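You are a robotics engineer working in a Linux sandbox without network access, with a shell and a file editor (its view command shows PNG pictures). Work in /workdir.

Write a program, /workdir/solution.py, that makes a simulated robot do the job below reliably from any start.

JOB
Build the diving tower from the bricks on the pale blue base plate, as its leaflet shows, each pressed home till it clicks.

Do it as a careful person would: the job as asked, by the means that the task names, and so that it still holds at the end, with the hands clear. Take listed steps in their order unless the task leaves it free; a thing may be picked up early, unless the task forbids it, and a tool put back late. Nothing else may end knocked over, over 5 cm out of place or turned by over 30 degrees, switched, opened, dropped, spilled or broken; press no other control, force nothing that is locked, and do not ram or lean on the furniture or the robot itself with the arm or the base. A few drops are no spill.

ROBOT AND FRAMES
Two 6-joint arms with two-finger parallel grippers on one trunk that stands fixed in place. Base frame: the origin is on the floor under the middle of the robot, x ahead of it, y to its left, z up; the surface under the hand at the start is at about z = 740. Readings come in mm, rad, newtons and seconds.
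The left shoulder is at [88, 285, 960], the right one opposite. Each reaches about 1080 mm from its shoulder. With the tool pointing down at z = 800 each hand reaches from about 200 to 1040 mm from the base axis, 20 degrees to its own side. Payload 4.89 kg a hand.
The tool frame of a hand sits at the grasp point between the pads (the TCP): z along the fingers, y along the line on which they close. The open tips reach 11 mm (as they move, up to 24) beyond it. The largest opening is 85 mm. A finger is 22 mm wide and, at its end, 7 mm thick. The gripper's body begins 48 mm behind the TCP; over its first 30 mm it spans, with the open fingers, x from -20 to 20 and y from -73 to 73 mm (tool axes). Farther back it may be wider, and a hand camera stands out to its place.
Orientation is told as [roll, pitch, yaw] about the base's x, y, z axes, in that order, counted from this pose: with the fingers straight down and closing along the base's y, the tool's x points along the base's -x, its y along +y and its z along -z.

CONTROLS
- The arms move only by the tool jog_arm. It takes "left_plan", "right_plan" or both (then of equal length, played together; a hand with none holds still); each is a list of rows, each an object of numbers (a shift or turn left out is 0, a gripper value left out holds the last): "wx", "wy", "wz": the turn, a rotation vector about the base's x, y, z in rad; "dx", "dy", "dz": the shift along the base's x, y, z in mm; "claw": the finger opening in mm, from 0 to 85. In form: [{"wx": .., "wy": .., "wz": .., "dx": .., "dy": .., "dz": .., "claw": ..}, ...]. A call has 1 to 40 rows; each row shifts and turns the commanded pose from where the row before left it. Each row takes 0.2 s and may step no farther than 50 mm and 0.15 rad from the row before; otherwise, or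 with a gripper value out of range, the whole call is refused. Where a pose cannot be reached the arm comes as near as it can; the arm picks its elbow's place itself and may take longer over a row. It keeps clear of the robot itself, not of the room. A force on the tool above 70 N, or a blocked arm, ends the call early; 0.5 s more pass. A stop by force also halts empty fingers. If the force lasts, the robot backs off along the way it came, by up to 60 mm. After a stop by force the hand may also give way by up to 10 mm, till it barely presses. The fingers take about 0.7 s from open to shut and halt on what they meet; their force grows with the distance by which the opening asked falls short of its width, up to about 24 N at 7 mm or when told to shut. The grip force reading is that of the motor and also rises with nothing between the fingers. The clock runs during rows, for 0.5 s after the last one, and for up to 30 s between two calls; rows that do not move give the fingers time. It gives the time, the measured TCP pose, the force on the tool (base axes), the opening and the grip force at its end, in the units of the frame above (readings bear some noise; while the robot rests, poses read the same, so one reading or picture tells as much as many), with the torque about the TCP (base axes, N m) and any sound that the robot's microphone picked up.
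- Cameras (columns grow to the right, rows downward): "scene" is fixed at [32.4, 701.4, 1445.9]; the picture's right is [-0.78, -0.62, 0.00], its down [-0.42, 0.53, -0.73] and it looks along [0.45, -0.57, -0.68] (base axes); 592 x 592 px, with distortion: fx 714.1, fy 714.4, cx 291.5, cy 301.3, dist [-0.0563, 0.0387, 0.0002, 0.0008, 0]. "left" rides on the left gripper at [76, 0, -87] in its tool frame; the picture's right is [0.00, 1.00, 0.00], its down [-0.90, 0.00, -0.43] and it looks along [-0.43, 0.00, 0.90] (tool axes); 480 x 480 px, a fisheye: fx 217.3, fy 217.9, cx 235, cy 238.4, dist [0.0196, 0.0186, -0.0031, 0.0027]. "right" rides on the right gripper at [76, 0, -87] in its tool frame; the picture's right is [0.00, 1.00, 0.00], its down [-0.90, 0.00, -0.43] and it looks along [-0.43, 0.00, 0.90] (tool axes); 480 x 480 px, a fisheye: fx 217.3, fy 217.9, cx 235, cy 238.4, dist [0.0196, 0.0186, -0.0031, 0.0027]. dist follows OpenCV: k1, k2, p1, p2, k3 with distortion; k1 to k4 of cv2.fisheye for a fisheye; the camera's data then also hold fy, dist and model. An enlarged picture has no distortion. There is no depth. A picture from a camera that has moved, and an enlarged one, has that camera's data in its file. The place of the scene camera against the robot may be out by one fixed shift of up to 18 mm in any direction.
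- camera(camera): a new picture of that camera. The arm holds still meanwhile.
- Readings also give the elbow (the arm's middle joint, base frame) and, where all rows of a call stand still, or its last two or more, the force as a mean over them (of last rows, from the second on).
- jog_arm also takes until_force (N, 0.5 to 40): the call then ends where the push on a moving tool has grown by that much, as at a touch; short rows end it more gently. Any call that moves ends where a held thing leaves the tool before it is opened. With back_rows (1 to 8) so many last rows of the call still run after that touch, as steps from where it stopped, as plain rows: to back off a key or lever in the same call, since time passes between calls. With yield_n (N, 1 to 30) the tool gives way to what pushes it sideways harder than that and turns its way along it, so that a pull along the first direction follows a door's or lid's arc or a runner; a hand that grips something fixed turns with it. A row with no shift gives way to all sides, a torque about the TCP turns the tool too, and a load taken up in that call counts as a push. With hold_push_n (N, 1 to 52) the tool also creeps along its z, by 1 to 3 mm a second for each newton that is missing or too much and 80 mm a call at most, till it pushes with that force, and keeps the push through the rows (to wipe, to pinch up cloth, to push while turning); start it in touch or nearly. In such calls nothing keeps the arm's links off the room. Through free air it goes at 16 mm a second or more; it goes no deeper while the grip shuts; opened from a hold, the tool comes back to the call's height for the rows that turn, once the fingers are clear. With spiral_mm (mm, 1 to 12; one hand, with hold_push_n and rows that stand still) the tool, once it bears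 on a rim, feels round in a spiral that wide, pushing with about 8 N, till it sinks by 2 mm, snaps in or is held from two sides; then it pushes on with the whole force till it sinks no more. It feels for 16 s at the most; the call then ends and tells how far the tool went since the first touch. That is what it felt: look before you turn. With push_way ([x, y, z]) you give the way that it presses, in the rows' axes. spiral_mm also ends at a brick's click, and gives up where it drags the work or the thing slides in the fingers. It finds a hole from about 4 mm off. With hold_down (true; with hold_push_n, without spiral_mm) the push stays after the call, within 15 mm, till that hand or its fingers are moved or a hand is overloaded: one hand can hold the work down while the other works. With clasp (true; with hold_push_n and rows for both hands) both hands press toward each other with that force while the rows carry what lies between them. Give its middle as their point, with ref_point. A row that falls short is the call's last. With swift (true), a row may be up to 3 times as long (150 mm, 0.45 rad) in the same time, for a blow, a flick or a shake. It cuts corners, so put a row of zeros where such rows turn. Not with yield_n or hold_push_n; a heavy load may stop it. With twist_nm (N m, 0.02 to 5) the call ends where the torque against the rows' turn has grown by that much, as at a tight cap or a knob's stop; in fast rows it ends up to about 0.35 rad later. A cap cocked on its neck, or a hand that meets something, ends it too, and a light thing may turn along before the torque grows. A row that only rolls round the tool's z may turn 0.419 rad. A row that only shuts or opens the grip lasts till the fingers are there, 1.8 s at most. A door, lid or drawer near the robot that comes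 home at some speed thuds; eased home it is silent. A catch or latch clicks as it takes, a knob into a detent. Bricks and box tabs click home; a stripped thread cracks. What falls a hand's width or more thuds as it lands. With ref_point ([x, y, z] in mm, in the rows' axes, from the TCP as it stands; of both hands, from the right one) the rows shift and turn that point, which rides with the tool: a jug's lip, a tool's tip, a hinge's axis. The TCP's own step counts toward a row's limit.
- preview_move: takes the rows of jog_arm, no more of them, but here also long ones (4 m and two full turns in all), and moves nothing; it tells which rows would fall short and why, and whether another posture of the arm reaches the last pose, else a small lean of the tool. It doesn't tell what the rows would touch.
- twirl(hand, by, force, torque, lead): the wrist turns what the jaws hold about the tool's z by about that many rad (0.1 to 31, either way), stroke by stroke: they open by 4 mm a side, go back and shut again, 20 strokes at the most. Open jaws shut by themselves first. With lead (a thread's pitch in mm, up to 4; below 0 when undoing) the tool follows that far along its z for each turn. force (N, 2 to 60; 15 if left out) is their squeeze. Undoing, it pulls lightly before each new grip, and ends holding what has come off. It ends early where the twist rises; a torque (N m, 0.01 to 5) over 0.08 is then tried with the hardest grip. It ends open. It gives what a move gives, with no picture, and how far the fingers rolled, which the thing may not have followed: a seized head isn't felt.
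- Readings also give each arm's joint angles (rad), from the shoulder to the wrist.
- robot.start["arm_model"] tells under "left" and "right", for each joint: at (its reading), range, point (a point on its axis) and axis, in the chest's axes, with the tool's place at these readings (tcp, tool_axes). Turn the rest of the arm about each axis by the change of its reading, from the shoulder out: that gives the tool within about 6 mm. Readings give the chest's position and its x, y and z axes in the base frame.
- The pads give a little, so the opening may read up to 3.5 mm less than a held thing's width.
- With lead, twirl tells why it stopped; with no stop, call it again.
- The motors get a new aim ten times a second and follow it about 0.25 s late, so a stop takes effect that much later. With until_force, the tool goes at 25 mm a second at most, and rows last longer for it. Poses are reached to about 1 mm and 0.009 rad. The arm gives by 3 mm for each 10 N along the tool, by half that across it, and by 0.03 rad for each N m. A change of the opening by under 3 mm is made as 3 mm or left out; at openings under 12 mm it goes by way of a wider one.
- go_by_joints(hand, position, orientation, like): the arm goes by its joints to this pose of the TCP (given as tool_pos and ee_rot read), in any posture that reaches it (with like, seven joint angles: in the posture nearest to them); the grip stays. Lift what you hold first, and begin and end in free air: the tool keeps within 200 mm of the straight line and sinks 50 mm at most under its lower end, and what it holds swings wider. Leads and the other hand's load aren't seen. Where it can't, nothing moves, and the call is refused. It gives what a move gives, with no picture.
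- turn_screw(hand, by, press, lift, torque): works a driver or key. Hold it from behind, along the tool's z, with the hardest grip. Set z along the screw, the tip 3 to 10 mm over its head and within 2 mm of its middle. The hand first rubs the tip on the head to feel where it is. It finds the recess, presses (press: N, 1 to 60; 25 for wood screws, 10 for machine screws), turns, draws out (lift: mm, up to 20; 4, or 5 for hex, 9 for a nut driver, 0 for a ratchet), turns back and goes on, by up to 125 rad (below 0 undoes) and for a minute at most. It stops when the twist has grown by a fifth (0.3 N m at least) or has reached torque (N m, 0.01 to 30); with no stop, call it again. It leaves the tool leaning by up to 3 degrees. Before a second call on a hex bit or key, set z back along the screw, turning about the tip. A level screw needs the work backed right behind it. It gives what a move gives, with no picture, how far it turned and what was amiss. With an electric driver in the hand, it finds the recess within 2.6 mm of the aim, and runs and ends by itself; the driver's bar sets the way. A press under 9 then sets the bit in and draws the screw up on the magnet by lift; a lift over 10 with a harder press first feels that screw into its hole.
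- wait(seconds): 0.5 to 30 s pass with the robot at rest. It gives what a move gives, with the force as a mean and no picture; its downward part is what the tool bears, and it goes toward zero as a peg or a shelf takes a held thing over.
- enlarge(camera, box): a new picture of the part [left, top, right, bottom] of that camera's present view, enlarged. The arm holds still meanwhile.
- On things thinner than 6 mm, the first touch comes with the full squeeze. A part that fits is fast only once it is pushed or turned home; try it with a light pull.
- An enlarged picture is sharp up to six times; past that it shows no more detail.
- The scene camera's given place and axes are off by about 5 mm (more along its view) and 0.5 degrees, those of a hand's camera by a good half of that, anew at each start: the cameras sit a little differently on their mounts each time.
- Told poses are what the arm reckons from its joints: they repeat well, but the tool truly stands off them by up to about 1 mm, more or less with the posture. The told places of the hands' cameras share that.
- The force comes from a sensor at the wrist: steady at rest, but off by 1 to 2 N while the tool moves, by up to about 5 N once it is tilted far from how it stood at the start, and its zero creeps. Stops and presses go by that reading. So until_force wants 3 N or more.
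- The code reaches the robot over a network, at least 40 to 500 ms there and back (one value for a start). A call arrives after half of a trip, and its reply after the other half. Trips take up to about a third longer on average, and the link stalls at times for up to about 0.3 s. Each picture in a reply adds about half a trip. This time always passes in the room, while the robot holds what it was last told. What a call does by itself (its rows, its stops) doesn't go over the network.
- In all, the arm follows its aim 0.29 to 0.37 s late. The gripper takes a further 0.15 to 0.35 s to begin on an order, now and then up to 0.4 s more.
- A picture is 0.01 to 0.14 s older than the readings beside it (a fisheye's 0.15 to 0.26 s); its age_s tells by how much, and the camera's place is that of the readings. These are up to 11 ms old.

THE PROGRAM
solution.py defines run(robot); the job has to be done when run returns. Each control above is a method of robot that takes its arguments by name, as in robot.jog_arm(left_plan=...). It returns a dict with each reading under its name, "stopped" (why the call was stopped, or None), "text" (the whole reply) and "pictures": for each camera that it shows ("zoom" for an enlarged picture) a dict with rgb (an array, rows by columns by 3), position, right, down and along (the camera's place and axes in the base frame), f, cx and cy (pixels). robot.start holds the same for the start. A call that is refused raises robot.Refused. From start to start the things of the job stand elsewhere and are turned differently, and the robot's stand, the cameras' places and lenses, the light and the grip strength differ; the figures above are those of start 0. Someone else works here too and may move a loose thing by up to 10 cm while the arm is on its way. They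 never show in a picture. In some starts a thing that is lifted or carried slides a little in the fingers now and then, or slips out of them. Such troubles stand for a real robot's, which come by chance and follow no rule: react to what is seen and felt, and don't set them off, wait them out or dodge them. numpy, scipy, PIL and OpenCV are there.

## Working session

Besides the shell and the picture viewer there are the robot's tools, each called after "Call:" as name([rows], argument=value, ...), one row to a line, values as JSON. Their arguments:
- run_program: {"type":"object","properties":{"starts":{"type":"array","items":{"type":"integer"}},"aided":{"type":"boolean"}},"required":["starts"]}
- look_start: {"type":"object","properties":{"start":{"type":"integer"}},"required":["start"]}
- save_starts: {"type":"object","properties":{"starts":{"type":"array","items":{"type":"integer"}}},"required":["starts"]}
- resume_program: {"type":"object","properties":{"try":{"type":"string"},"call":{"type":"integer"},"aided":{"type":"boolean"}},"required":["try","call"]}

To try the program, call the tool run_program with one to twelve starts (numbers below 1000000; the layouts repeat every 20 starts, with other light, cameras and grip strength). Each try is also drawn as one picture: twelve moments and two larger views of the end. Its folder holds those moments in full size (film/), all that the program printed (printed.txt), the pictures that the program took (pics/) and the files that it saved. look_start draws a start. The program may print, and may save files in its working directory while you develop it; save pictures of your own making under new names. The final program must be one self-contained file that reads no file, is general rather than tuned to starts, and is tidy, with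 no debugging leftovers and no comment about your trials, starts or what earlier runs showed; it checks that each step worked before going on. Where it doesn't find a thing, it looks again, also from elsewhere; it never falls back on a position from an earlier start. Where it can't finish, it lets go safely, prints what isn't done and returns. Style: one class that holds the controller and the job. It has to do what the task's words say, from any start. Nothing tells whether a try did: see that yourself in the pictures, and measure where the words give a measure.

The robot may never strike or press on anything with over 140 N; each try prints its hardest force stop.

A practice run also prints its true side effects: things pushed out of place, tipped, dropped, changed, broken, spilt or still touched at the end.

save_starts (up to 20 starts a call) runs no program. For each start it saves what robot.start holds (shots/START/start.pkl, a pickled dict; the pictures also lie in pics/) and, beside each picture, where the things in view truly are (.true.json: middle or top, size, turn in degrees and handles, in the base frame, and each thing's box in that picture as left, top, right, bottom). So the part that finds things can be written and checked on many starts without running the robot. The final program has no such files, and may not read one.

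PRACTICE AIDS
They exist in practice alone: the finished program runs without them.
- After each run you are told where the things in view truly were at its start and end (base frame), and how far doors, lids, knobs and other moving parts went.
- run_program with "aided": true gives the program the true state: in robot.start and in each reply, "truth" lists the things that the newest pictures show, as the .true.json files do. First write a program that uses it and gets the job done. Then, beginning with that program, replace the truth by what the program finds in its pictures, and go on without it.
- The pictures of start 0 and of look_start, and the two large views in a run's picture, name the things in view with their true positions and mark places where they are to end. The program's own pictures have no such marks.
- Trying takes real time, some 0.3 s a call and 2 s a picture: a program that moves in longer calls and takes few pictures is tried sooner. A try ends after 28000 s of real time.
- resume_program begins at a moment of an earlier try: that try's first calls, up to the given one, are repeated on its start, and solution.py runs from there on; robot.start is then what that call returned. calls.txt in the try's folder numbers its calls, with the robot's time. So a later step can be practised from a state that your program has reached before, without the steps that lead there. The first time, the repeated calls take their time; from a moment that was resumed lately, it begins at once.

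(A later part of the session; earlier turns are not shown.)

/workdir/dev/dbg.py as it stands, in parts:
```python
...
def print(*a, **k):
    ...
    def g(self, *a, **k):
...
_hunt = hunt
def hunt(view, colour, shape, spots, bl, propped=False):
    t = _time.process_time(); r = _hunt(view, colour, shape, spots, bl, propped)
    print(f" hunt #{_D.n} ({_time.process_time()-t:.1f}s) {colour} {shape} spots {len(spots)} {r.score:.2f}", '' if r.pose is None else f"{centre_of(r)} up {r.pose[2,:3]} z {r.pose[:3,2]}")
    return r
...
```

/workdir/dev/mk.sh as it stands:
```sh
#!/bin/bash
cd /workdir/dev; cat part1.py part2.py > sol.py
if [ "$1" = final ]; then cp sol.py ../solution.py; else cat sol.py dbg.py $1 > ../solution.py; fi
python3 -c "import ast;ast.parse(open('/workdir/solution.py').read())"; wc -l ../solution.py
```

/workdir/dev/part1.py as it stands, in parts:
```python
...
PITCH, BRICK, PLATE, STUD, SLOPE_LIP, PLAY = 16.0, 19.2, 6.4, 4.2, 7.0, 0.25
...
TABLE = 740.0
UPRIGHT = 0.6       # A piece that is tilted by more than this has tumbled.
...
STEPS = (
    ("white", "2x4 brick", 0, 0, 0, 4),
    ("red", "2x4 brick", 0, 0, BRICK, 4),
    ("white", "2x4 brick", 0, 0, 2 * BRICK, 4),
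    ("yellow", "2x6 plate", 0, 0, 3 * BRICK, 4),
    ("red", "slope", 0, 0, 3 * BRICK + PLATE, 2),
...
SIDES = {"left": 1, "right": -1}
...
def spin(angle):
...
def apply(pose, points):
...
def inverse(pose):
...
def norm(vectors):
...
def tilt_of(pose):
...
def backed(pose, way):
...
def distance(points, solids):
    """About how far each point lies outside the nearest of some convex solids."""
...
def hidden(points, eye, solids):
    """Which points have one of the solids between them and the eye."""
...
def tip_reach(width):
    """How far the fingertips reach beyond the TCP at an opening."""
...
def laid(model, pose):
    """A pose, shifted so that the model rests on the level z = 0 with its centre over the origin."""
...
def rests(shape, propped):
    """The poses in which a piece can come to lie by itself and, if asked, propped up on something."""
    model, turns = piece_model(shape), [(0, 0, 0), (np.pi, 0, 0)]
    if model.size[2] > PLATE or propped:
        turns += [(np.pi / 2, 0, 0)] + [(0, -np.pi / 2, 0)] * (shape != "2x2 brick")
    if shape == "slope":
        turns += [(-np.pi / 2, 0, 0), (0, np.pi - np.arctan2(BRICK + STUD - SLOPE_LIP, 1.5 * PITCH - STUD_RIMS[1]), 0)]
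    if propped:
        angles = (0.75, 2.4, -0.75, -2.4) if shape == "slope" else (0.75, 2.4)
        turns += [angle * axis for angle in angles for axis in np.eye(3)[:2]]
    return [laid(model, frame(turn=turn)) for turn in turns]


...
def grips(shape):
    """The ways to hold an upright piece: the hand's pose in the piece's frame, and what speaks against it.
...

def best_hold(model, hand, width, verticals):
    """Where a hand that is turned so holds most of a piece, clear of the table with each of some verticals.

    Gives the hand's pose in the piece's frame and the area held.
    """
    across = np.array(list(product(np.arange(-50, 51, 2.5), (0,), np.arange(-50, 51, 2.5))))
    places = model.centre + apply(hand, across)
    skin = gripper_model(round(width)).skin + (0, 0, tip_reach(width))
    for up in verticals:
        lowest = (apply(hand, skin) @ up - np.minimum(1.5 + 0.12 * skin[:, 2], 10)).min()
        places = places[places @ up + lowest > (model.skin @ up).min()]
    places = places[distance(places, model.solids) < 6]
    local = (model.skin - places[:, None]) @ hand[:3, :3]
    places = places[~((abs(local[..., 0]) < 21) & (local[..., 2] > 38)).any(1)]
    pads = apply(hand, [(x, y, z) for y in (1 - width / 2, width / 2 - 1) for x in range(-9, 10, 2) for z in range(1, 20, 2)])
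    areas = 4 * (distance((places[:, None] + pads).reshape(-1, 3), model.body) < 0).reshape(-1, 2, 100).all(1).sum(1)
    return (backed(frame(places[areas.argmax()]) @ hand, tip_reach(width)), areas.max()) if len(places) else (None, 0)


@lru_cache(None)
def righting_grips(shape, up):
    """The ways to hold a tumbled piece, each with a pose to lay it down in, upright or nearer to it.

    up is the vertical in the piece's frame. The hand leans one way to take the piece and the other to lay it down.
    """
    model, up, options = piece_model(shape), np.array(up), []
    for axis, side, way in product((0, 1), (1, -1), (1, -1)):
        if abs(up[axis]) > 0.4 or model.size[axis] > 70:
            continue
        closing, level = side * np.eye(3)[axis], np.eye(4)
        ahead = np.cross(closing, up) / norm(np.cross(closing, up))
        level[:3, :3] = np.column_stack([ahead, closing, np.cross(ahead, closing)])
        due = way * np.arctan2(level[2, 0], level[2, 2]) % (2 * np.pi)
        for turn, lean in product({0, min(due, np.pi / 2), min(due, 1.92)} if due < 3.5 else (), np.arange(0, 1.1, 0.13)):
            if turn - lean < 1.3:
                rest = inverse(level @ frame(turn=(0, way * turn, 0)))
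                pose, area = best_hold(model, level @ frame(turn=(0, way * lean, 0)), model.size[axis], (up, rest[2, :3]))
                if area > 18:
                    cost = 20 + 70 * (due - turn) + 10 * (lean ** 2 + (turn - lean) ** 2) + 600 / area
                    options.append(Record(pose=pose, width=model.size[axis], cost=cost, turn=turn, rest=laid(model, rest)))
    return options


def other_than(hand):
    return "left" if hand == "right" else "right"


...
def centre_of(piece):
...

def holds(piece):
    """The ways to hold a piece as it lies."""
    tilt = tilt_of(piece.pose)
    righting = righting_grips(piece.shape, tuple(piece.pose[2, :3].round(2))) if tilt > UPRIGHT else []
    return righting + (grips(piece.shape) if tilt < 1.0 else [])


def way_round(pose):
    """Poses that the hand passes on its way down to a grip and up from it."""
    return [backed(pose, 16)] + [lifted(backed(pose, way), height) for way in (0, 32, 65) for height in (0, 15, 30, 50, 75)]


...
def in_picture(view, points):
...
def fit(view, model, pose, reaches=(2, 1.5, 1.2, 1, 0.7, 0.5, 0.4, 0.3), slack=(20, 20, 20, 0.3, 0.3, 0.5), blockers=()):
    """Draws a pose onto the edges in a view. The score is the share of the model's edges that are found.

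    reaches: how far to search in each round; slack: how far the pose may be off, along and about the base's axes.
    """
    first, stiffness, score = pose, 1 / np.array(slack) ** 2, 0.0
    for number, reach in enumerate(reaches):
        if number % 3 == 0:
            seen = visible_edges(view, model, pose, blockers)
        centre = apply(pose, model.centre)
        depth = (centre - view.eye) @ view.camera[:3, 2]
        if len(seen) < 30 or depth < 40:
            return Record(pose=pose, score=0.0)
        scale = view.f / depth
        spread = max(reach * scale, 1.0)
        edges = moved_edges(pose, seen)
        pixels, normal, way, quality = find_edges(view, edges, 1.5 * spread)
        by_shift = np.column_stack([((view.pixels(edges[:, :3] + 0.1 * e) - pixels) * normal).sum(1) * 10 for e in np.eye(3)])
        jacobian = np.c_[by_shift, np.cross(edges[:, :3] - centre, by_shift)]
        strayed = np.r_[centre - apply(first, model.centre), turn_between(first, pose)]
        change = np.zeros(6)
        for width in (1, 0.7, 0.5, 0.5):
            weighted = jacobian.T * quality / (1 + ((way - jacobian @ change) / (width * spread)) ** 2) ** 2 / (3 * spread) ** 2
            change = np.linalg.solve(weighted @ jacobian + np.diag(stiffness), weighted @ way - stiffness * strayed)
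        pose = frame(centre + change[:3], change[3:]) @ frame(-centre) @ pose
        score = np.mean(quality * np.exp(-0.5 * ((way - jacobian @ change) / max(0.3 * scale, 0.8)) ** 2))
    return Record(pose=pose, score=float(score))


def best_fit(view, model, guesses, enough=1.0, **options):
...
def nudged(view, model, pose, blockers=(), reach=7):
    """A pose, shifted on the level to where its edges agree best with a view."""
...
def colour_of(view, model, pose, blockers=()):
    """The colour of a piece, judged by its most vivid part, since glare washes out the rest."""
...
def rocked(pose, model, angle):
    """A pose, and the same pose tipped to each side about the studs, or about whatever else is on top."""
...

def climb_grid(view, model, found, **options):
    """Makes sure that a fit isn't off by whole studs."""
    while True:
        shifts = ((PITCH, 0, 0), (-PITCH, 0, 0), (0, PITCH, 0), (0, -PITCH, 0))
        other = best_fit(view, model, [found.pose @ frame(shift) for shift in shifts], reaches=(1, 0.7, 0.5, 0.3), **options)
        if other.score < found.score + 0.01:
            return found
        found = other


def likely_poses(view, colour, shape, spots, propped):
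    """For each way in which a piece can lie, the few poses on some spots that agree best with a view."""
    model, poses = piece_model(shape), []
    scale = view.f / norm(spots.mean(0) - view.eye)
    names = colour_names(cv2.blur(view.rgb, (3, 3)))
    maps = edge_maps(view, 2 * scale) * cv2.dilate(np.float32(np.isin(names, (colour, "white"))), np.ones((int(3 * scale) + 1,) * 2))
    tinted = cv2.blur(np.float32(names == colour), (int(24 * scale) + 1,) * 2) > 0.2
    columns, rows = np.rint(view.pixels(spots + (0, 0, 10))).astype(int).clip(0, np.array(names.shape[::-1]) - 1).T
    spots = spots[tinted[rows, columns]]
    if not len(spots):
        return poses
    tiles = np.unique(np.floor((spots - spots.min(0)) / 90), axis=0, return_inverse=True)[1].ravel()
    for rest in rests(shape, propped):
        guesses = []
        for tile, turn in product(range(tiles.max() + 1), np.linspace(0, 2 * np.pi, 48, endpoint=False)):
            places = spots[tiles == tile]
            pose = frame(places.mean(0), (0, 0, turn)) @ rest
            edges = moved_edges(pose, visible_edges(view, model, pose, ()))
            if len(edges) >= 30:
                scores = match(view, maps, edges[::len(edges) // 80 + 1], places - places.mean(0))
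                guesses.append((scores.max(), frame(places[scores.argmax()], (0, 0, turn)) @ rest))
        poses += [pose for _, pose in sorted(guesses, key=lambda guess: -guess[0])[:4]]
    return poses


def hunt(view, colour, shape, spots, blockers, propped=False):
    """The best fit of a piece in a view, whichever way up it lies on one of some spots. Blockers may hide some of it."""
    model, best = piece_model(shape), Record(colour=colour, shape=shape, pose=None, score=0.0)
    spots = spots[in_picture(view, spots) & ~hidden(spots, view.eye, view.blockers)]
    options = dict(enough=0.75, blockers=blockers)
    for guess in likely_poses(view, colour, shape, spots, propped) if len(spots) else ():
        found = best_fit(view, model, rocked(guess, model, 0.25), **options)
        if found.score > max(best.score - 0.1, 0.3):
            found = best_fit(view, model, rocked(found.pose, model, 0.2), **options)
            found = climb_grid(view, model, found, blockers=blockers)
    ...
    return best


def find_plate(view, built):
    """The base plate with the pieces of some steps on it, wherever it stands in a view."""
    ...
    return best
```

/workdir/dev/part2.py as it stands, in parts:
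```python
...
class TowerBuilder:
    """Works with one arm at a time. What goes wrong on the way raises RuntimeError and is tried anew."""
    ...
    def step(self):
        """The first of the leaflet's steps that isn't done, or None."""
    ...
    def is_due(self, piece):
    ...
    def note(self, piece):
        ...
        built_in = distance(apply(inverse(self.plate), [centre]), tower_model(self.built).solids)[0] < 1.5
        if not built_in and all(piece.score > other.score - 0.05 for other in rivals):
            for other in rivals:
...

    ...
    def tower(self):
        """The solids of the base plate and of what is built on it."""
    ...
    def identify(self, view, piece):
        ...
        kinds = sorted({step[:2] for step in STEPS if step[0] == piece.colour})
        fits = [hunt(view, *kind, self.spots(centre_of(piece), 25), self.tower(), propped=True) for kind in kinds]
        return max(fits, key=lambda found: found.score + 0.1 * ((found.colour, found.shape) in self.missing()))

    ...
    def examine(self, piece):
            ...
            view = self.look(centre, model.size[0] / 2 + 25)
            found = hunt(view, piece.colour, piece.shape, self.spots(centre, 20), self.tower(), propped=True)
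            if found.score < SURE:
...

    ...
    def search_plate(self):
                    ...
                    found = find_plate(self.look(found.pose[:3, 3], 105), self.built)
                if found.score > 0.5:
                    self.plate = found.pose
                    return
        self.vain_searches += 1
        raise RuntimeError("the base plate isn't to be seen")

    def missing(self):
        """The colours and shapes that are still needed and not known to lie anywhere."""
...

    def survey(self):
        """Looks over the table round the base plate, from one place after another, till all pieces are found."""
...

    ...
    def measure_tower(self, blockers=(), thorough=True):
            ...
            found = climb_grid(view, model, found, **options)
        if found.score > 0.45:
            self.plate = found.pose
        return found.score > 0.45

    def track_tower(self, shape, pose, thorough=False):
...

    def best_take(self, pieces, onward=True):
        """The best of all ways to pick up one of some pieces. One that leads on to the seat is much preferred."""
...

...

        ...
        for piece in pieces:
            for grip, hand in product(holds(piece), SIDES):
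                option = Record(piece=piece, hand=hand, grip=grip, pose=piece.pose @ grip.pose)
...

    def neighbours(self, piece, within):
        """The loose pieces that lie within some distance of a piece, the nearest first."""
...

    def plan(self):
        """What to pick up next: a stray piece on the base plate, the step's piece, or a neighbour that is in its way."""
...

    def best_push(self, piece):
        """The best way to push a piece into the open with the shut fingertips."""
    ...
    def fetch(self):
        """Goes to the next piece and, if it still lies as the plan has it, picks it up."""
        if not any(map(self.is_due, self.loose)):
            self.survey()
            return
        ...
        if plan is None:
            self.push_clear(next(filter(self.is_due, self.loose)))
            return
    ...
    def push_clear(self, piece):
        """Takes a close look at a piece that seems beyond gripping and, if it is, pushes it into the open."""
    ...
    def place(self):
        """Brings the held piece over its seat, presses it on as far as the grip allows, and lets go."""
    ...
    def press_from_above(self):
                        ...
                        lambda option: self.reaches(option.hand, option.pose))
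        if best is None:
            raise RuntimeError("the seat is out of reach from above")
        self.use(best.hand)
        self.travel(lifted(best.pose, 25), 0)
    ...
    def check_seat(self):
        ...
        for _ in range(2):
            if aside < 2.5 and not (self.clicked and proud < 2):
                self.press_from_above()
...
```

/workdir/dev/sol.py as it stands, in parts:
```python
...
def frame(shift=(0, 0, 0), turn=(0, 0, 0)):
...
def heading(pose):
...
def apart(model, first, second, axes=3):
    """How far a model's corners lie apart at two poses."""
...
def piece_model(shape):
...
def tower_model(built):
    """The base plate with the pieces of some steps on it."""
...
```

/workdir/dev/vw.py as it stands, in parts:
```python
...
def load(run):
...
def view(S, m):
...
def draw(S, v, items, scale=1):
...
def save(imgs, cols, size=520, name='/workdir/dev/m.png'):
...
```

```bash
cd /workdir/runs; grep -c DROP 019_start6*/log.txt | tr '\n' ' '; echo; echo ==66; awk '/DROP 3/{f=1} f' 019_start66/log.txt | grep -v "calibrate\|survey\|TRUTH\|^   jog" | cut -c1-150 | head -22; echo ==65;  awk '/DROP 3/{f=1} f' 019_start65/log.txt | grep -v "calibrate\|TRUTH\|^   jog\|track_held\| measure #" | cut -c1-150 | head -34
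```

```text
019_start62/log.txt:2 019_start63/log.txt:3 019_start64/log.txt:3 019_start65/log.txt:4 019_start66/log.txt:1 019_start67/log.txt:1 
==66
==65
 DROP 3 yellow 2x6 plate tilt 0.1 near True
Trying anew: the yellow 2x6 plate test drop.
 measure_tower #103 (0.2s): True 0.73 [373.  169.5 746.9] h-175.2 t0.3
 hunt #115 (1.3s) yellow 2x6 plate spots 10282 0.00 
 hunt #116 (1.5s) yellow 2x6 plate spots 9666 0.79 [442.3 197.8 764.4] up [-0.2 -0.1 -1. ] z [-0.2  0.  -1. ]
 hunt #117 (4.4s) yellow 2x6 plate spots 428 0.66 [447.8 190.3 800. ] up [ 0.9 -0.5 -0. ] z [ 0.2 -1.  -0. ]
 note #117 (0.0s): yellow 2x6 plate [447.  193.4 800. ] h131.2 t90.6 0.66
 search_near #117 (10.0s): done
 survey #117 (0.0s): missing {} loose 7
 plan #117 (2.0s): yellow 2x6 plate right grip [16.   0.  25.1] h0.0 t0.0 open 45.5 cost 18.3
 plan #117 (1.3s): yellow 2x6 plate right grip [16.   0.  25.1] h0.0 t0.0 open 45.5 cost 15.3
 plan #118 (1.2s): yellow 2x6 plate right grip [16.   0.  25.1] h0.0 t0.0 open 45.5 cost 14.8
 track_tower #122 (0.3s): 0.63 [357.9 168.9 746.9] h-175.0 t0.2 OFF 14.90 -1.00 45.46 rot [ 0.7  0.5 -0.5] apart 15.06
 track_tower #124 (2.1s): 0.61 [373.4 170.1 746.9] h-174.9 t0.3 OFF -15.85 -0.10 44.03 rot [-0.2 -0.3  0. ] apart 15.89
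 track_tower #126 (0.3s): 0.64 [357.9 168.9 747.1] h-175.0 t0.3 OFF 16.53 -0.02 45.19 rot [ 0.2  0.2 -0. ] apart 16.47
 track_tower #128 (2.1s): 0.61 [373.4 170.5 746.9] h-175.0 t0.3 OFF -16.00 -0.25 44.68 rot [-0.2 -0.1 -0. ] apart 16.05
 track_tower #130 (2.0s): 0.50 [375.1 170.3 747.3] h-175.0 t0.2 OFF 1.67 -0.69 25.05 rot [-1.5  0.2 -0.2] apart 1.93
 track_tower #132 (1.9s): 0.49 [374.9 170.4 746.7] h-175.0 t0.1 OFF -0.14 0.04 8.41 rot [ 0.8 -0.3  0.4] apart 0.47
  PRESS 3 -0.25 -0.19 3.16 0.66 -0.16 0.33 tip 2.8 sank 0.3 click False
 track_tower #134 (2.1s): 0.54 [374.7 170.3 746.7] h-174.7 t0.2 OFF 0.07 -0.15 2.72 rot [ 0.9  0.6 -0. ] apart 0.29
  PRESS 3 top sank 3.4 click True
 press_from_above #134 (0.1s): done
 track_tower #136 (0.1s): 0.69 [374.7 169.5 746.6] h-174.6 t0.1 OFF -0.13 -0.18 -0.24 rot [-0.5  0.3 -0.1] apart 0.28
The yellow 2x6 plate is home.
 plan #136 (0.5s): red slope right grip [12.6  0.  30.2] h0.0 t21.8 open 45.5 cost 33.7
 plan #137 (0.6s): red slope right grip [12.6  0.  30.2] h0.0 t21.8 open 45.5 cost 32.2
 track_tower #141 (0.3s): 0.63 [374.6 170.6 746.9] h-174.7 t0.3 OFF 2.05 -0.49 28.40 rot [-0.1 -4.2 -0.1] apart 2.17
 track_tower #143 (0.1s): 0.64 [374.3 170.1 746.7] h-174.7 t0.2 OFF 0.08 0.29 8.00 rot [-0.1 -0.2 -0.1] apart 0.31
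  PRESS 4 -0.22 0.19 2.30 -0.10 -0.21 -0.09 tip 14.5 sank 0.4 click False
 track_tower #145 (0.1s): 0.65 [374.6 170.2 746.7] h-174.7 t0.3 OFF 0.13 -0.17 3.85 rot [-1.1 -2.9 -0.1] apart 0.91
  PRESS 4 top sank 2.7 click True
 press_from_above #145 (0.1s): done
 track_tower #147 (0.2s): 0.60 [374.  169.9 746.4] h-174.7 t0.1 OFF 0.52 0.04 -0.46 rot [ 0.  -0.1 -0. ] apart 0.53
The red slope is home.
```

```bash
cd /workdir/runs; echo ==62; awk '/DROP 9/{f=1} f' 019_start62/log.txt | grep -v "calibrate\|survey" | cut -c1-130 | head -14;  grep -B4 "DROP 9" 019_start62/log.txt | cut -c1-130; echo ==64;  grep -B3 "DROP 8" 019_start64/log.txt | cut -c1-130; awk '/DROP 8/{f=1} f' 019_start64/log.txt | grep -v "calibrate\|TRUTH\|^   jog\|track_held\| measure #" | cut -c1-150 | head -14
```

```text
==62
 DROP 9 green slope tilt 0.3 near True
Trying anew: the green slope test drop.
   jog 621 l n9  [481.5 154.4 960.4] h0.1 t0.1 F[-0.1  0.3  0.3] w85.2  HEARD thud
 measure_tower #144 (0.3s): True 0.73 [481.  154.5 746. ] h177.1 t0.1
  TRUTH [('white four bri', [529.0, 119.0, 764.0], -2.0, 0), ('red four brick', [531.0, 183.0, 764.0], 177.0, 0), ('white four bri
   jog 626 l n4  [402.4 135.5 979.7] h0.1 t0.2 F[-0.1  0.4 -0.1] w85.2  
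 hunt #151 (3.4s) green slope spots 10839 0.44 [409.2 124.6 786.1] up [ 0.  -0.3 -0.9] z [ 0.3 -0.  -0.9]
 hunt #152 (3.5s) green 2x2 brick spots 490 0.65 [406.8 128.  784.9] up [-0.   1.  -0.2] z [-1.   0.1 -0.2]
 hunt #152 (6.6s) green slope spots 490 0.54 [413.8 124.4 787.3] up [ 0.4 -0.1  0.9] z [-0.4  0.1  0.9]
 note #152 (0.0s): green 2x2 brick [416.1 127.5 787.2] h-94.5 t103.6 0.65
 hunt #153 (3.5s) green slope spots 10064 0.40 [405.  125.3 790.6] up [ 0.1 -0.  -1. ] z [-0.   0.1 -1. ]
 hunt #154 (4.2s) green 2x2 brick spots 350 0.52 [410.4 124.3 785.1] up [-0.  -0.1 -1. ] z [ 0.  -0.1 -1. ]
 hunt #154 (6.7s) green slope spots 350 0.55 [406.8 124.6 785.6] up [0.1 0.1 1. ] z [0.1 0.1 1. ]
 hunt #154 (2.7s) green slope spots 9646 0.00 
 track_held #142 (0.0s): [  0.2   0.3 -28.2] h-1.3 t0.4
   jog 611 l n2  [ 328.6 -101.6  814.8] h29.0 t17.1 F[-0.6 -0.3 -0.3] w31.9  
   jog 614 l n11  [404.8 130.3 866. ] h29.0 t16.9 F[-0.9  0.7  0.7] w31.9  
   jog 616 l n1  [404.8 130.1 865.9] h29.0 t16.8 F[-1.1  0.8  0.9] w44.3  HEARD thud
 DROP 9 green slope tilt 0.3 near True
==64
   jog 549 r n6  [467.8  65.4 871.2] h101.0 t16.0 F[ 0.6  1.8 -1. ] w31.6  
   jog 551 r n2 uf [466.8  65.7 858.9] h100.5 t15.8 F[ 1.2  1.2 -1.2] w31.6  
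   jog 552 r n1  [466.8  65.7 858.9] h100.5 t15.8 F[ 1.1  1.3 -1.1] w43.5  
 DROP 8 green 2x2 brick tilt 0.3 near False
 DROP 8 green 2x2 brick tilt 0.3 near False
Trying anew: the green 2x2 brick test drop.
 measure_tower #144 (0.3s): True 0.69 [497.1  23.1 746.6] h-89.3 t0.4
 hunt #150 (1.7s) green 2x2 brick spots 10854 0.39 [501.6  70.7 771.5] up [ 0.   1.  -0.3] z [-1.  -0.  -0.3]
 hunt #151 (3.4s) green 2x2 brick spots 503 0.73 [492.8  71.6 771. ] up [-0.9  0.1  0.4] z [0.9 0.  0.4]
 hunt #151 (5.5s) green slope spots 503 0.74 [494.5  71.8 772. ] up [-0.9  0.1  0.5] z [0.9 0.  0.5]
 note #151 (0.0s): green 2x2 brick [483.9  71.4 767.4] h4.7 t67.9 0.73
 search_near #151 (10.9s): done
 survey #151 (0.0s): missing {} loose 2
 plan #151 (1.2s): NONE
 hunt #152 (3.8s) green 2x2 brick spots 306 0.74 [494.9  72.2 773.3] up [0.1 0.9 0.5] z [0.9 0.  0.5]
 examine #152 (3.9s): done
 plan #152 (1.4s): NONE
 best_push #152 (5.9s): NONE
```

```bash
cd /workdir/runs; echo ==66; awk '/DROP/{f=1} f' 019_start66/log.txt | grep -v "calibrate\|survey\|TRUTH\|track_held" | cut -c1-130 | awk '/white 2x4 brick is home/{n++} n>=1' | grep -v "^   jog" | head -5;  grep -n "DROP\|is home\|flush\|anew" 019_start66/log.txt | head -9 | cut -c1-100; awk '/DROP/{f=1} f' 019_start66/log.txt | grep -v "calibrate\|survey\|TRUTH\|track_held\|^   jog" | cut -c1-130 | head -24;  echo ==65; awk '/DROP 5/{f=1} f' 019_start65/log.txt | grep -v "calibrate\|TRUTH\|^   jog\|track_held\| measure #" | cut -c1-150 | head -14
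```

```text
==66
The white 2x4 brick is home.
 plan #53 (0.2s): red 2x4 brick right grip [ 0.   0.  31.3] h180.0 t0.0 open 45.5 cost 3.8
 measure #54 (0.0s): red 2x4 brick 0.85 [313.5 310.1 747.1] h-36.6 t0.4 moved 4.29
 plan #54 (0.1s): red 2x4 brick right grip [ 0.   0.  31.3] h180.0 t0.0 open 45.5 cost 2.9
 measure #55 (0.0s): red 2x4 brick 0.85 [313.  310.  747.2] h-36.7 t0.2 moved 0.62
41: DROP 0 white 2x4 brick tilt 0.3 near True
42:Trying anew: the white 2x4 brick test drop.
55:Trying anew: the white 2x4 brick isn't where it was last seen.
108:The white 2x4 brick is home.
148:The red 2x4 brick is home.
184:The white 2x4 brick is home.
275:Trying anew: the base plate isn't to be seen.
295:Trying anew: the base plate isn't to be seen.
315:Trying anew: the base plate isn't to be seen.
 DROP 0 white 2x4 brick tilt 0.3 near True
Trying anew: the white 2x4 brick test drop.
 measure_tower #33 (0.3s): True 0.72 [411.2 115.4 747.4] h-117.7 t0.5
 note #35 (0.0s): white 2x4 brick [471.8 141.  758.4] h13.2 t19.4 0.84
 search_near #35 (1.2s): done
 plan #35 (0.1s): white 2x4 brick right grip [ 0.   0.  31.3] h0.0 t0.0 open 45.5 cost 1.5
 measure #36 (2.0s): white 2x4 brick 0.18 NONE [471.8 141.  758.4] h13.2 t19.4
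Trying anew: the white 2x4 brick isn't where it was last seen.
 measure_tower #37 (0.3s): True 0.80 [411.1 115.2 746.9] h-117.6 t0.6
 note #39 (0.0s): white 2x4 brick [524.9 124.8 748.2] h-9.6 t1.3 0.89
 search_near #39 (0.8s): done
 plan #39 (0.1s): white 2x4 brick right grip [ 0.   0.  31.3] h0.0 t0.0 open 45.5 cost 0.1
 measure #40 (0.0s): white 2x4 brick 0.85 [527.  126.1 747.3] h-9.6 t0.7 moved 2.74
 measure #41 (0.0s): orange 2x3 plate 0.87 [585.7  76.9 743.8] h46.0 t8.6 moved 1.55
 plan #41 (0.1s): white 2x4 brick right grip [ 0.   0.  31.3] h0.0 t0.0 open 45.5 cost 0.0
 measure #42 (0.0s): white 2x4 brick 0.81 [527.1 126.2 747.4] h-9.6 t0.7 moved 0.32
 measure #43 (0.0s): white 2x4 brick 0.72 [527.  126.  782.2] h-9.4 t0.6 moved 0.63
 measure #44 (0.0s): white 2x4 brick 0.72 [462.2 142.7 777.8] h62.5 t0.7 moved 0.18
 track_tower #45 (0.4s): 0.77 [391.3  72.6 747.6] h-117.5 t0.8 OFF 46.63 1.32 24.52 rot [0.4 0.1 0. ] apart 46.93
 measure #46 (0.0s): white 2x4 brick 0.70 [441.1 100.1 779.4] h62.5 t0.8 moved 0.19
 track_tower #47 (2.3s): 0.52 [391.2  72.6 747.6] h-117.6 t0.9 OFF -0.84 0.25 25.74 rot [ 0.2 -0.   0.1] apart 0.77
 measure #48 (0.0s): white 2x4 brick 0.72 [442.2 100.6 761.7] h62.6 t0.9 moved 0.21
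 track_tower #49 (2.2s): 0.46 [391.2  72.7 747.8] h-117.5 t1.0 OFF 0.04 -0.58 7.94 rot [-0.2 -0.4  0.1] apart 0.56
 measure #50 (0.0s): white 2x4 brick 0.72 [442.1 100.6 761.7] h62.6 t0.9 moved 0.02
==65
```

```bash
cd /workdir/dev;  cat > t18.py <<'E'
import vw, sol as S, numpy as np
np.set_printoptions(precision=1, suppress=True)
V = vw.load('019_start66'); W = vw.load('019_start65'); ims=[]
for X,n in ((V,45),(V,47),(V,49),(W,122),(W,124),(W,130)):
    print(n, X[n]['plate'][:3,3], round(np.degrees(S.heading(X[n]['plate']))), [(x['centre'],x['yaw'],x['tilt']) for x in X[n]['truth'] if 'base' in x['name']])
    v=vw.view(S,X[n]); ims.append(vw.draw(S,v,[(S.tower_model(X[n]['built']),X[n+1]['plate'])]))
vw.save(ims,3,440)
E
python3 t18.py
```

```text
45 [411.1 115.2 746.9] -118 [([414.0, 117.0, 751.0], 63.0, 0)]
47 [391.3  72.6 747.6] -118 [([414.0, 117.0, 751.0], 63.0, 0)]
49 [391.2  72.6 747.6] -118 [([414.0, 117.0, 751.0], 63.0, 0)]
122 [373.  169.5 746.9] -175 [([374.0, 170.0, 751.0], -175.0, 0)]
124 [357.9 168.9 746.9] -175 [([374.0, 170.0, 751.0], -175.0, 0)]
130 [373.4 170.5 746.9] -175 [([374.0, 170.0, 751.0], -175.0, 0)]
```

View /workdir/dev/m.png

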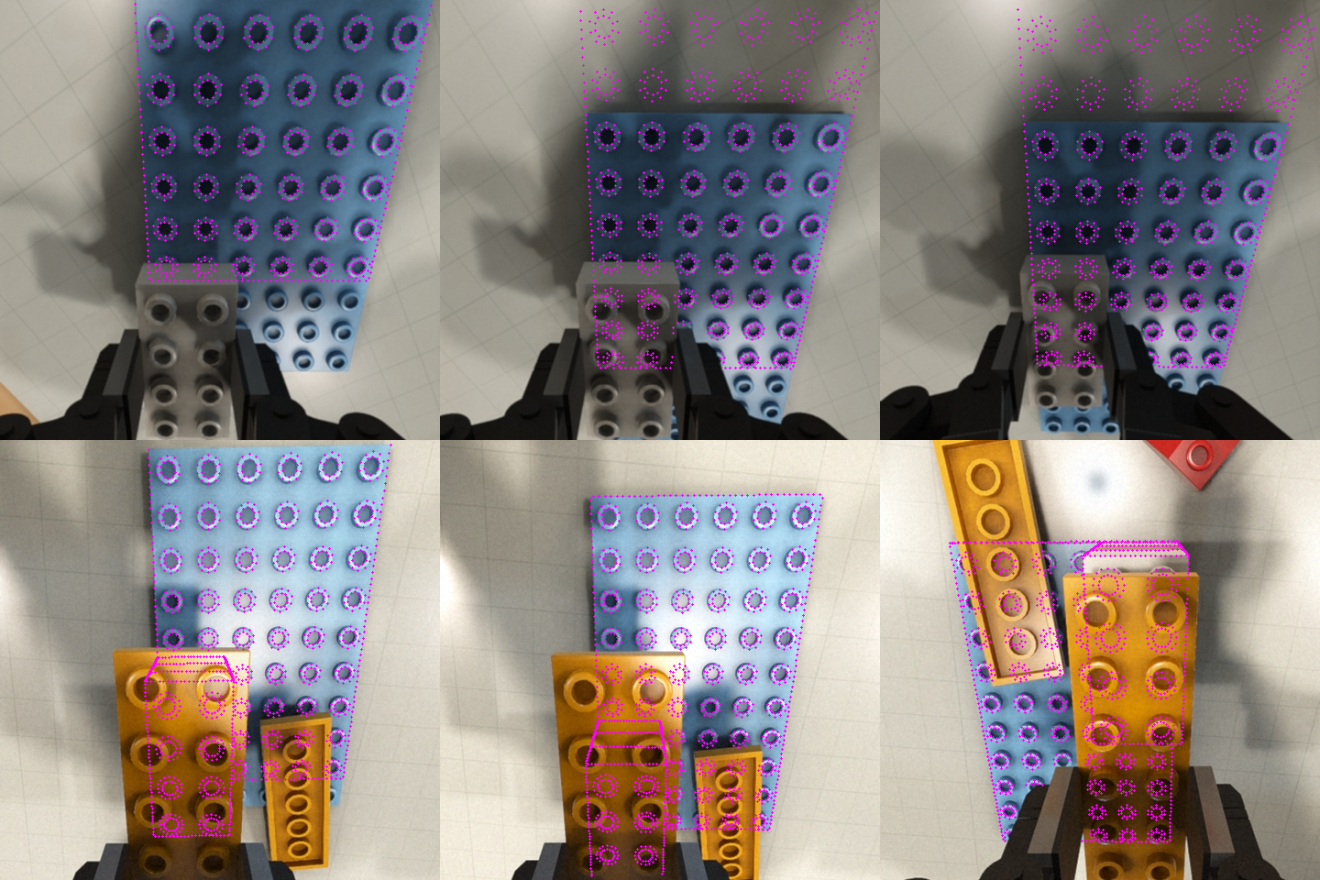

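```bash
cd /workdir/dev; grep -h -A8 "best_push" ../runs/018_*/log.txt | grep -v "calibrate\|TRUTH" | cut -c1-130 | head -14; cat > t18.py <<'E'
import glob,re,numpy as np, sol as S
M=S.piece_model('base plate'); steps=[]; sc=[]
for d in sorted(glob.glob('/workdir/runs/01[3-9]_*')):
    try: L=open(d+'/log.txt').read()
    except Exception: continue
    last=None
    for m in re.finditer(r' (choose_end|track_tower|measure_tower) #(\d+) \S+ (?:True |False )?(\S+ )?\[(.*?)\] h(\S+)',L):
        p=S.frame(np.array(m[4].split(),float),(0,0,np.radians(float(m[5]))))
        if last is not None: steps.append((round(S.apart(M,p,last[1],2),1),last[0],m[1],d.split('/')[-1],m[2]))
        if m[1]!='choose_end': sc.append(float(m[3]))
        last=(m[1],p)
print(len(steps), np.percentile([s[0] for s in steps if s[1]=='choose_end'],[50,90,97]), np.percentile([s[0] for s in steps if s[1]!='choose_end'],[50,90,99]))
print([(s[0],s[1][0],s[3][2:].replace('_start',':'),s[4]) for s in sorted(steps)[::-1] if s[0]>5]); print(np.percentile(sc,[0,.5,1,5,50]))
E
python3 t18.py
```

```text
 best_push #84 (13.6s): left [523.1 -11.  771.7] h0.7 t0.0 way [-0.7 60.   0. ] cost 50.5
   jog 287 l n2  [535.7  25.2 829.4] h179.9 t0.1 F[-0.2  0.1  0.5] w85.3  
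   jog 293 l n27  [524.4 -10.2 850.5] h0.8 t0.2 F[-0.7  0.1  0.4] w0.0  
   jog 296 l n4 uf [522.8 -11.1 806.9] h0.7 t0.2 F[-0.6  0.4  0.5] w0.0  
   jog 299 l n9 uf [523.  -11.  771.2] h0.7 t0.5 F[-0.4 -0.4  0.6] w0.0  
   jog 302 l n13 uf [521.   49.1 771.6] h0.7 t0.5 F[-0.4 -0.1  0.5] w0.0  
   jog 304 l n5  [521.4  48.8 806.3] h0.7 t0.5 F[-0.5  0.2 -0.2] w0.0  
   jog 306 l n3  [521.6  48.8 851.2] h0.7 t0.5 F[-0.2  0.3  0.5] w0.0  
1446 [1.6  2.5  2.95] [0.4   1.4   2.986]
[(np.float64(47.9), 't', '9:66', '81'), (np.float64(47.1), 'm', '9:66', '45'), (np.float64(32.7), 't', '8:58', '238'), (np.float64(26.5), 't', '8:61', '284'), (np.float64(15.6), 't', '9:65', '128'), (np.float64(15.6), 't', '9:65', '126'), (np.float64(15.6), 't', '9:65', '124'), (np.float64(15.3), 'm', '9:65', '122'), (np.float64(8.2), 't', '5:52', '327')]
[0.46 0.5  0.5  0.53 0.69]
```

```bash
cd /workdir/dev; python3 - <<'E'
p1=open('part1.py').read(); p2=open('part2.py').read()
def rep(a,b,n=1):
    global p2
    assert p2.count(a)==n,(a,p2.count(a)); p2=p2.replace(a,b)
def rep1(a,b,n=1):
    global p1
    assert p1.count(a)==n,(a,p1.count(a)); p1=p1.replace(a,b)
# evidence
rep1("            return Record(pose=pose, score=0.0)\n","            return Record(pose=pose, score=0.0, count=0)\n")
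rep1("    return Record(pose=pose, score=float(score))","    return Record(pose=pose, score=float(score), count=len(seen))")
rep1('''The score is the share of the model's edges that are found.
''','''Of the count of edge points in sight, score is the share found.
''')
old=p1[p1.index("def climb_grid("):p1.index("def likely_poses(")]
rep1(old,'''def climb_grid(view, model, found, **options):
    """Makes sure that a fit isn't off by whole studs. Edges that are out of sight count neither for nor against it."""
    def evidence(result):
        return (result.score - 0.25) * result.count

    while True:
        shifts = ((PITCH, 0, 0), (-PITCH, 0, 0), (0, PITCH, 0), (0, -PITCH, 0))
        fits = [fit(view, model, found.pose @ frame(shift), reaches=(1, 0.7, 0.5, 0.3), **options) for shift in shifts]
        other = max(fits, key=evidence)
        if not other.count or evidence(other) <= evidence(found) + 0.012 * found.count:
            return found
        found = other


''')
# rests
rep1('''    if model.size[2] > PLATE or propped:
        turns += [(np.pi / 2, 0, 0)] + [(0, -np.pi / 2, 0)] * (shape != "2x2 brick")
''','''    if model.size[2] > PLATE or propped:
        turns.append((np.pi / 2, 0, 0))
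    if shape in ("2x4 brick", "slope"):
        turns.append((0, -np.pi / 2, 0))
''')
old=p1[p1.index("def hunt("):p1.index("def find_plate(")]
rep1(old,'''def hunt(view, colour, shape, spots, blockers, hint=None):
    """The best fit of a piece in a view, whichever way up it lies on one of some spots. Blockers may hide some of it.

    With the hint of a pose the search is a closer one, which also tries that pose and leaning ones.
    """
    model, best = piece_model(shape), Record(colour=colour, shape=shape, pose=None, score=0.0)
    spots = spots[in_picture(view, spots) & ~hidden(spots, view.eye, view.blockers)]
    if not len(spots):
        return best
    options = dict(enough=0.75, blockers=blockers)
    for guess in [hint] * (hint is not None) + likely_poses(view, colour, shape, spots, hint is not None):
        found = best_fit(view, model, rocked(guess, model, 0.25), **options)
        if found.score > max(best.score - 0.1, 0.3):
            found = best_fit(view, model, rocked(found.pose, model, 0.2), **options)
            found = climb_grid(view, model, found, blockers=blockers)
        skin = apply(found.pose, model.skin)
        score = found.score * min(1, 1.8 * np.mean(in_picture(view, skin) & ~hidden(skin, view.eye, blockers)))
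        foot = np.r_[apply(found.pose, model.centre)[:2], skin[:, 2].min()]
        possible = norm((spots - foot) / (6, 6, 12)).min() < 1 and distance(skin, blockers).min() > -3
        if score > best.score and possible and colour_of(view, model, found.pose, blockers) == colour:
            best.pose, best.score = found.pose, score
    return best


''')
# holds
old=p1[p1.index("def best_hold("):p1.index("    across = np.array(list(product(np.arange(-50")]
rep1(old,'''def hold_places(model, hand, width, verticals):
    """Where a hand that is turned so can hold a piece, clear of the table with each of some verticals.

    Gives the hand's poses in the piece's frame with the areas held, the largest first.
    """
''')
rep1('''    return (backed(frame(places[areas.argmax()]) @ hand, tip_reach(width)), areas.max()) if len(places) else (None, 0)
''','''    order = np.argsort(-areas, kind="stable")
    return [(backed(frame(places[k]) @ hand, tip_reach(width)), areas[k]) for k in order if areas[k] > 18]
''')
old=p1[p1.index("def righting_grips("):p1.index("def other_than(")]
rep1(old,'''def righting_grips(shape, up, scant=False):
    """The ways to hold a tumbled piece, each with a pose to lay it down in, upright or nearer to it.

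    up is the vertical in the piece's frame. The hand leans one way to take the piece and the other to lay it down.
    Scant grips take it by any corner, only to get it out of a tight place.
    """
    model, up, options = piece_model(shape), np.array(up), []
    for axis, side, way in product((0, 1), (1, -1), (1, -1)):
        if abs(up[axis]) > (0.6 if scant else 0.4) or model.size[axis] > 70:
            continue
        closing, level = side * np.eye(3)[axis], np.eye(4)
        ahead = np.cross(closing, up) / norm(np.cross(closing, up))
        level[:3, :3] = np.column_stack([ahead, closing, np.cross(ahead, closing)])
        due = way * np.arctan2(level[2, 0], level[2, 2]) % (2 * np.pi)
        turns = {0} if scant else {0, min(due, np.pi / 2), min(due, 1.92)} if due < 3.5 else ()
        for turn, lean in product(turns, np.arange(0, 1.1, 0.26 if scant else 0.13)):
            if turn - lean < 1.3:
                rest = inverse(level @ frame(turn=(0, way * turn, 0)))
                places = hold_places(model, level @ frame(turn=(0, way * lean, 0)), model.size[axis], (up, rest[2, :3]))
                for pose, area in places[::len(places) // 40 + 1] if scant else places[:1]:
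                    cost = 20 + (0 if scant else 70) * (due - turn) + 10 * (lean ** 2 + (turn - lean) ** 2) + 600 / area
                    options.append(Record(pose=pose, width=model.size[axis], cost=cost, turn=turn, rest=laid(model, rest)))
    return options


''')
old=p1[p1.index("def holds(piece):"):p1.index("def way_round(")]
rep1(old,'''def holds(piece, scant):
    """The ways to hold a piece as it lies."""
    tilt, up = tilt_of(piece.pose), tuple(piece.pose[2, :3].round(2))
    if scant:
        return righting_grips(piece.shape, up, scant)
    return (righting_grips(piece.shape, up) if tilt > UPRIGHT else []) + (grips(piece.shape) if tilt < 1.0 else [])


''')
rep("self.spots(centre_of(piece), 25), self.tower(), propped=True)","self.spots(centre_of(piece), 25), self.tower(), piece.pose)")
rep("self.spots(centre, 20), self.tower(), propped=True)","self.spots(centre, 20), self.tower(), piece.pose)")
rep('''        if not built_in and all(''','''        needed = (piece.colour, piece.shape) in self.needed()
        if needed and not built_in and all(''')
old=p2[p2.index("    def missing(self):"):p2.index("    def survey(self):")]
rep(old,'''    def needed(self):
        return Counter(step[:2] for index, step in enumerate(STEPS) if index not in self.built)

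    def missing(self):
        """The colours and shapes that are still needed and not known to lie anywhere."""
        return self.needed() - Counter((piece.colour, piece.shape) for piece in self.loose)

''')
rep('''                if found.score > 0.5:
                    self.plate = found.pose
''','''                if found.score > 0.5:
                    flipped = self.plate is not None and not self.built and found.pose[:3, 0] @ self.plate[:3, 0] < 0
                    self.plate = found.pose @ spin(np.pi * flipped)
''')
rep('''        if found.score > 0.45:
            self.plate = found.pose
        return found.score > 0.45
''','''        if found.score < 0.45 or apart(piece_model("base plate"), found.pose, self.plate, axes=2) > 6:
            return False
        self.plate = found.pose
        return True
''')
rep("    def best_take(self, pieces, onward=True):","    def best_take(self, pieces, onward=True, scant=False):")
rep("product(holds(piece), SIDES)","product(holds(piece, scant), SIDES)")
old=p2[p2.index("    def plan(self):"):p2.index("    def best_push(")]
rep(old,'''    def wanted(self):
        """The pieces of which one is to be picked up next: a stray one on the base plate, else those of the step."""
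        strays = [piece for piece in self.loose if (abs(apply(inverse(self.plate), centre_of(piece))[:2]) < (90, 58)).all()]
        return strays[:1] or list(filter(self.is_due, self.loose))

    def plan(self):
        """How to pick up a wanted piece, or else a neighbour that is in its way."""
        wanted = self.wanted()
        choices = [wanted] + [[piece] for piece in self.neighbours(wanted[0], 25)]
        plans = (self.best_take(pieces, self.is_due(pieces[0])) for pieces in choices)
        return next(filter(None, plans), None) or self.best_take(wanted, onward=False, scant=True)

''')
rep("self.push_clear(next(filter(self.is_due, self.loose)))","self.push_clear(self.wanted()[0])")
rep("        if not any(map(self.is_due, self.loose)):\n","        if not self.wanted():\n")
rep('''        if best is None:
            raise RuntimeError("the seat is out of reach from above")
''','''        if best is None:
            return
''')
rep("if aside < 2.5 and not (self.clicked and proud < 2):","if aside < 2.5 and proud < 6.5 and not (self.clicked and proud < 2):")
open('part1.py','w').write(p1); open('part2.py','w').write(p2)
d=open('dbg.py').read()
d=d.replace("bl, propped=False):","bl, hint=None):").replace("bl, propped)","bl, hint)")
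open('dbg.py','w').write(d)
E
./mk.sh x_drop.py; cat > t17.py <<'E'
import vw, sol as S, numpy as np, time
np.set_printoptions(precision=1, suppress=True)
def B(m):
    b=S.TowerBuilder.__new__(S.TowerBuilder); b.plate=m['plate']; b.built=m['built']; b.loose=[]; return b
V = vw.load('019_start66'); W = vw.load('019_start65'); U=vw.load('018_start38')
for X,n,true in ((V,45,45),(V,47,45),(W,122,122),(W,124,122),(W,130,122)):
    m=X[n]; v=vw.view(S,m); model=S.tower_model(m['built']); o=dict(slack=(10, 10, 4, 0.015, 0.015, 0.2))
    for k in (0,1,-1):
        f=S.fit(v,model,S.nudged(v,model,X[true]['plate']@S.frame((16*k,0,0))),**o); g=S.climb_grid(v,model,f,**o)
        print(n,k,round(f.score,2),f.count,round((f.score-.25)*f.count),'->',(S.inverse(X[true]['plate'])@g.pose)[:2,3],end=' | ')
    print()
m=W[117]; b=B(m); v=vw.view(S,m)
f=S.hunt(vw.view(S,W[116]),'yellow','2x6 plate',b.spots((442,198),25),b.tower()); print(f.score,S.centre_of(f))
f=S.hunt(v,'yellow','2x6 plate',b.spots((442,198),25),b.tower(),f.pose); print(f.score,S.centre_of(f),f.pose[2,:3])
m=vw.load('017_start38')[222]; b=B(m); f=S.hunt(vw.view(S,m),'green','slope',b.spots((408,133),25),b.tower(),S.frame((408,133,760))); print(f.score,S.centre_of(f),f.pose[2,:3])
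E
python3 t17.py
```

```text
1720 ../solution.py
45 0 0.6 1171 405 -> [-1.1  2.2] | 45 1 0.63 1085 410 -> [14.9  2.2] | 45 -1 0.53 1297 369 -> [-1.1  2.2] | 
47 0 0.5 1122 282 -> [-1.  2.] | 47 1 0.44 1218 232 -> [-1.  2.] | 47 -1 0.42 1032 178 -> [-1.  2.] | 
122 0 0.41 1773 281 -> [-0.8 -0.7] | 122 1 0.41 1606 254 -> [-0.8 -0.7] | 122 -1 0.34 1670 151 -> [-0.8 -0.7] | 
124 0 0.4 1680 254 -> [-0.4 -0.5] | 124 1 0.36 1774 189 -> [-0.4 -0.5] | 124 -1 0.34 1576 137 -> [-0.4 -0.5] | 
130 0 0.31 1531 95 -> [-2.1 -0.7] | 130 1 0.22 1473 -40 -> [-2.1 -0.7] | 130 -1 0.23 1378 -22 -> [-2.1 -0.7] | 
0.7936841371752597 [442.3 197.8 764.4]
0.48027237894779606 [438.9 196.4 771.6] [ 0.2  0.5 -0.8]
0.7202338382157633 [414.9 129.2 766.7] [-0.  0.  1.]
```

```bash
cd /workdir/dev; cat > t17.py <<'E'
import vw, sol as S, numpy as np, time
np.set_printoptions(precision=2, suppress=True)
def B(m):
    b=S.TowerBuilder.__new__(S.TowerBuilder); b.plate=m['plate']; b.built=m['built']; b.loose=[]; return b
W = vw.load('019_start65'); m=W[117]; b=B(m); v=vw.view(S,m); u=vw.view(S,W[116]); M=S.piece_model('2x6 plate')
print([(x['centre'],x['yaw'],x['tilt']) for x in m['truth'] if 'yellow' in x['name']])
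f=S.hunt(u,'yellow','2x6 plate',b.spots((442,198),25),b.tower())
g=S.best_fit(v,M,S.rocked(f.pose,M,.25),blockers=b.tower(),enough=.75); skin=S.apply(g.pose,M.skin)
print(g.score,g.count,S.apply(g.pose,M.centre),g.pose[2,:3],np.mean(~S.hidden(skin,v.eye,b.tower())),S.distance(skin,b.tower()).min(),S.colour_of(v,M,g.pose,b.tower()),skin[:,2].min())
vw.save([vw.draw(S,u,[(M,f.pose)]),vw.draw(S,v,[(M,g.pose)])],2,480)
E
python3 t17.py
```

```text
[([248.0, 175.0, 751.0], 90.0, 0), ([444.0, 199.0, 760.0], -167.0, 169)]
0.8914639250568748 455 [442.64 198.19 761.1 ] [ 0.18  0.05 -0.98] 0.9935064935064936 -0.44387275725068776 yellow 745.056030816248
```

View /workdir/dev/m.png

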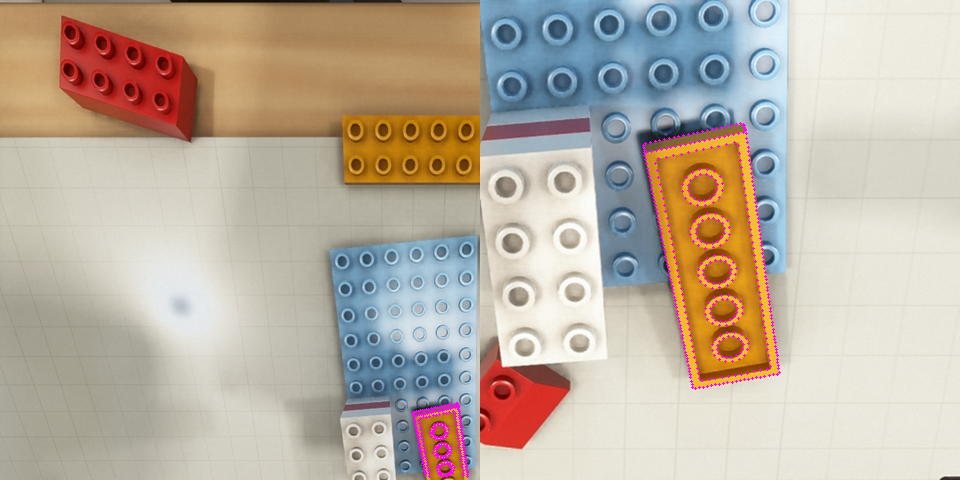

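```bash
cd /workdir/dev; python3 - <<'E'
p1=open('part1.py').read()
a=p1[p1.index("        foot = np.r_[apply(found.pose, model.centre)"):p1.index("            best.pose, best.score = found.pose, score")]
p1=p1.replace(a,'''        over_spot = norm((spots - apply(found.pose, model.centre))[:, :2]).min() < 8
        supported = cKDTree(spots).query(skin)[0].min() < 12 or skin[:, 2].min() < TABLE + 10
        sunk = skin[:, 2].min() < TABLE - 9 or distance(skin, blockers).min() < -3
        if score > best.score and over_spot and supported and not sunk and colour_of(view, model, found.pose, blockers) == colour:
''')
open('part1.py','w').write(p1)
E
./mk.sh x_drop.py; cat > t18.py <<'E'
import vw, sol as S, numpy as np, time
np.set_printoptions(precision=1, suppress=True)
V = vw.load('019_start64'); m=V[153]
import pickle
class R: Refused=ValueError
st=pickle.load(open('/workdir/shots/4/start.pkl','rb')); r=R(); r.start=st
b=S.TowerBuilder(r); b.plate=m['plate']; b.built=m['built']; b.loose=[S.Record(**p) for p in m['loose']]
print([(x['centre'],x['yaw'],x['tilt']) for x in m['truth'] if 'green two-by-two brick' in x['name']])
v=vw.view(S,V[152]); f=S.hunt(v,'green','2x2 brick',b.spots((495,72),20),b.tower(),S.frame((495,72,770))); print(f.score,S.centre_of(f),f.pose[2,:3])
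b.loose.append(f); t=time.time(); p=b.plan(); print(time.time()-t, p and (p.hand,p.pose[:3,3],p.pose[:3,2],p.cost,p.opening))
vw.save([vw.draw(S,v,[(S.piece_model('2x2 brick'),f.pose)])],1,400)
E
python3 t18.py
```

```text
1721 ../solution.py
[([497.0, 73.0, 774.0], 93.0, 59)]
0.7366872341715638 [494.9  72.2 773.3] [-0.9  0.1  0.5]
11.000322818756104 ('left', array([491.3,  70.3, 796.4]), array([-0.3, -0.1,  1. ]), np.float64(126.18424787970174), np.float64(45.5))
```

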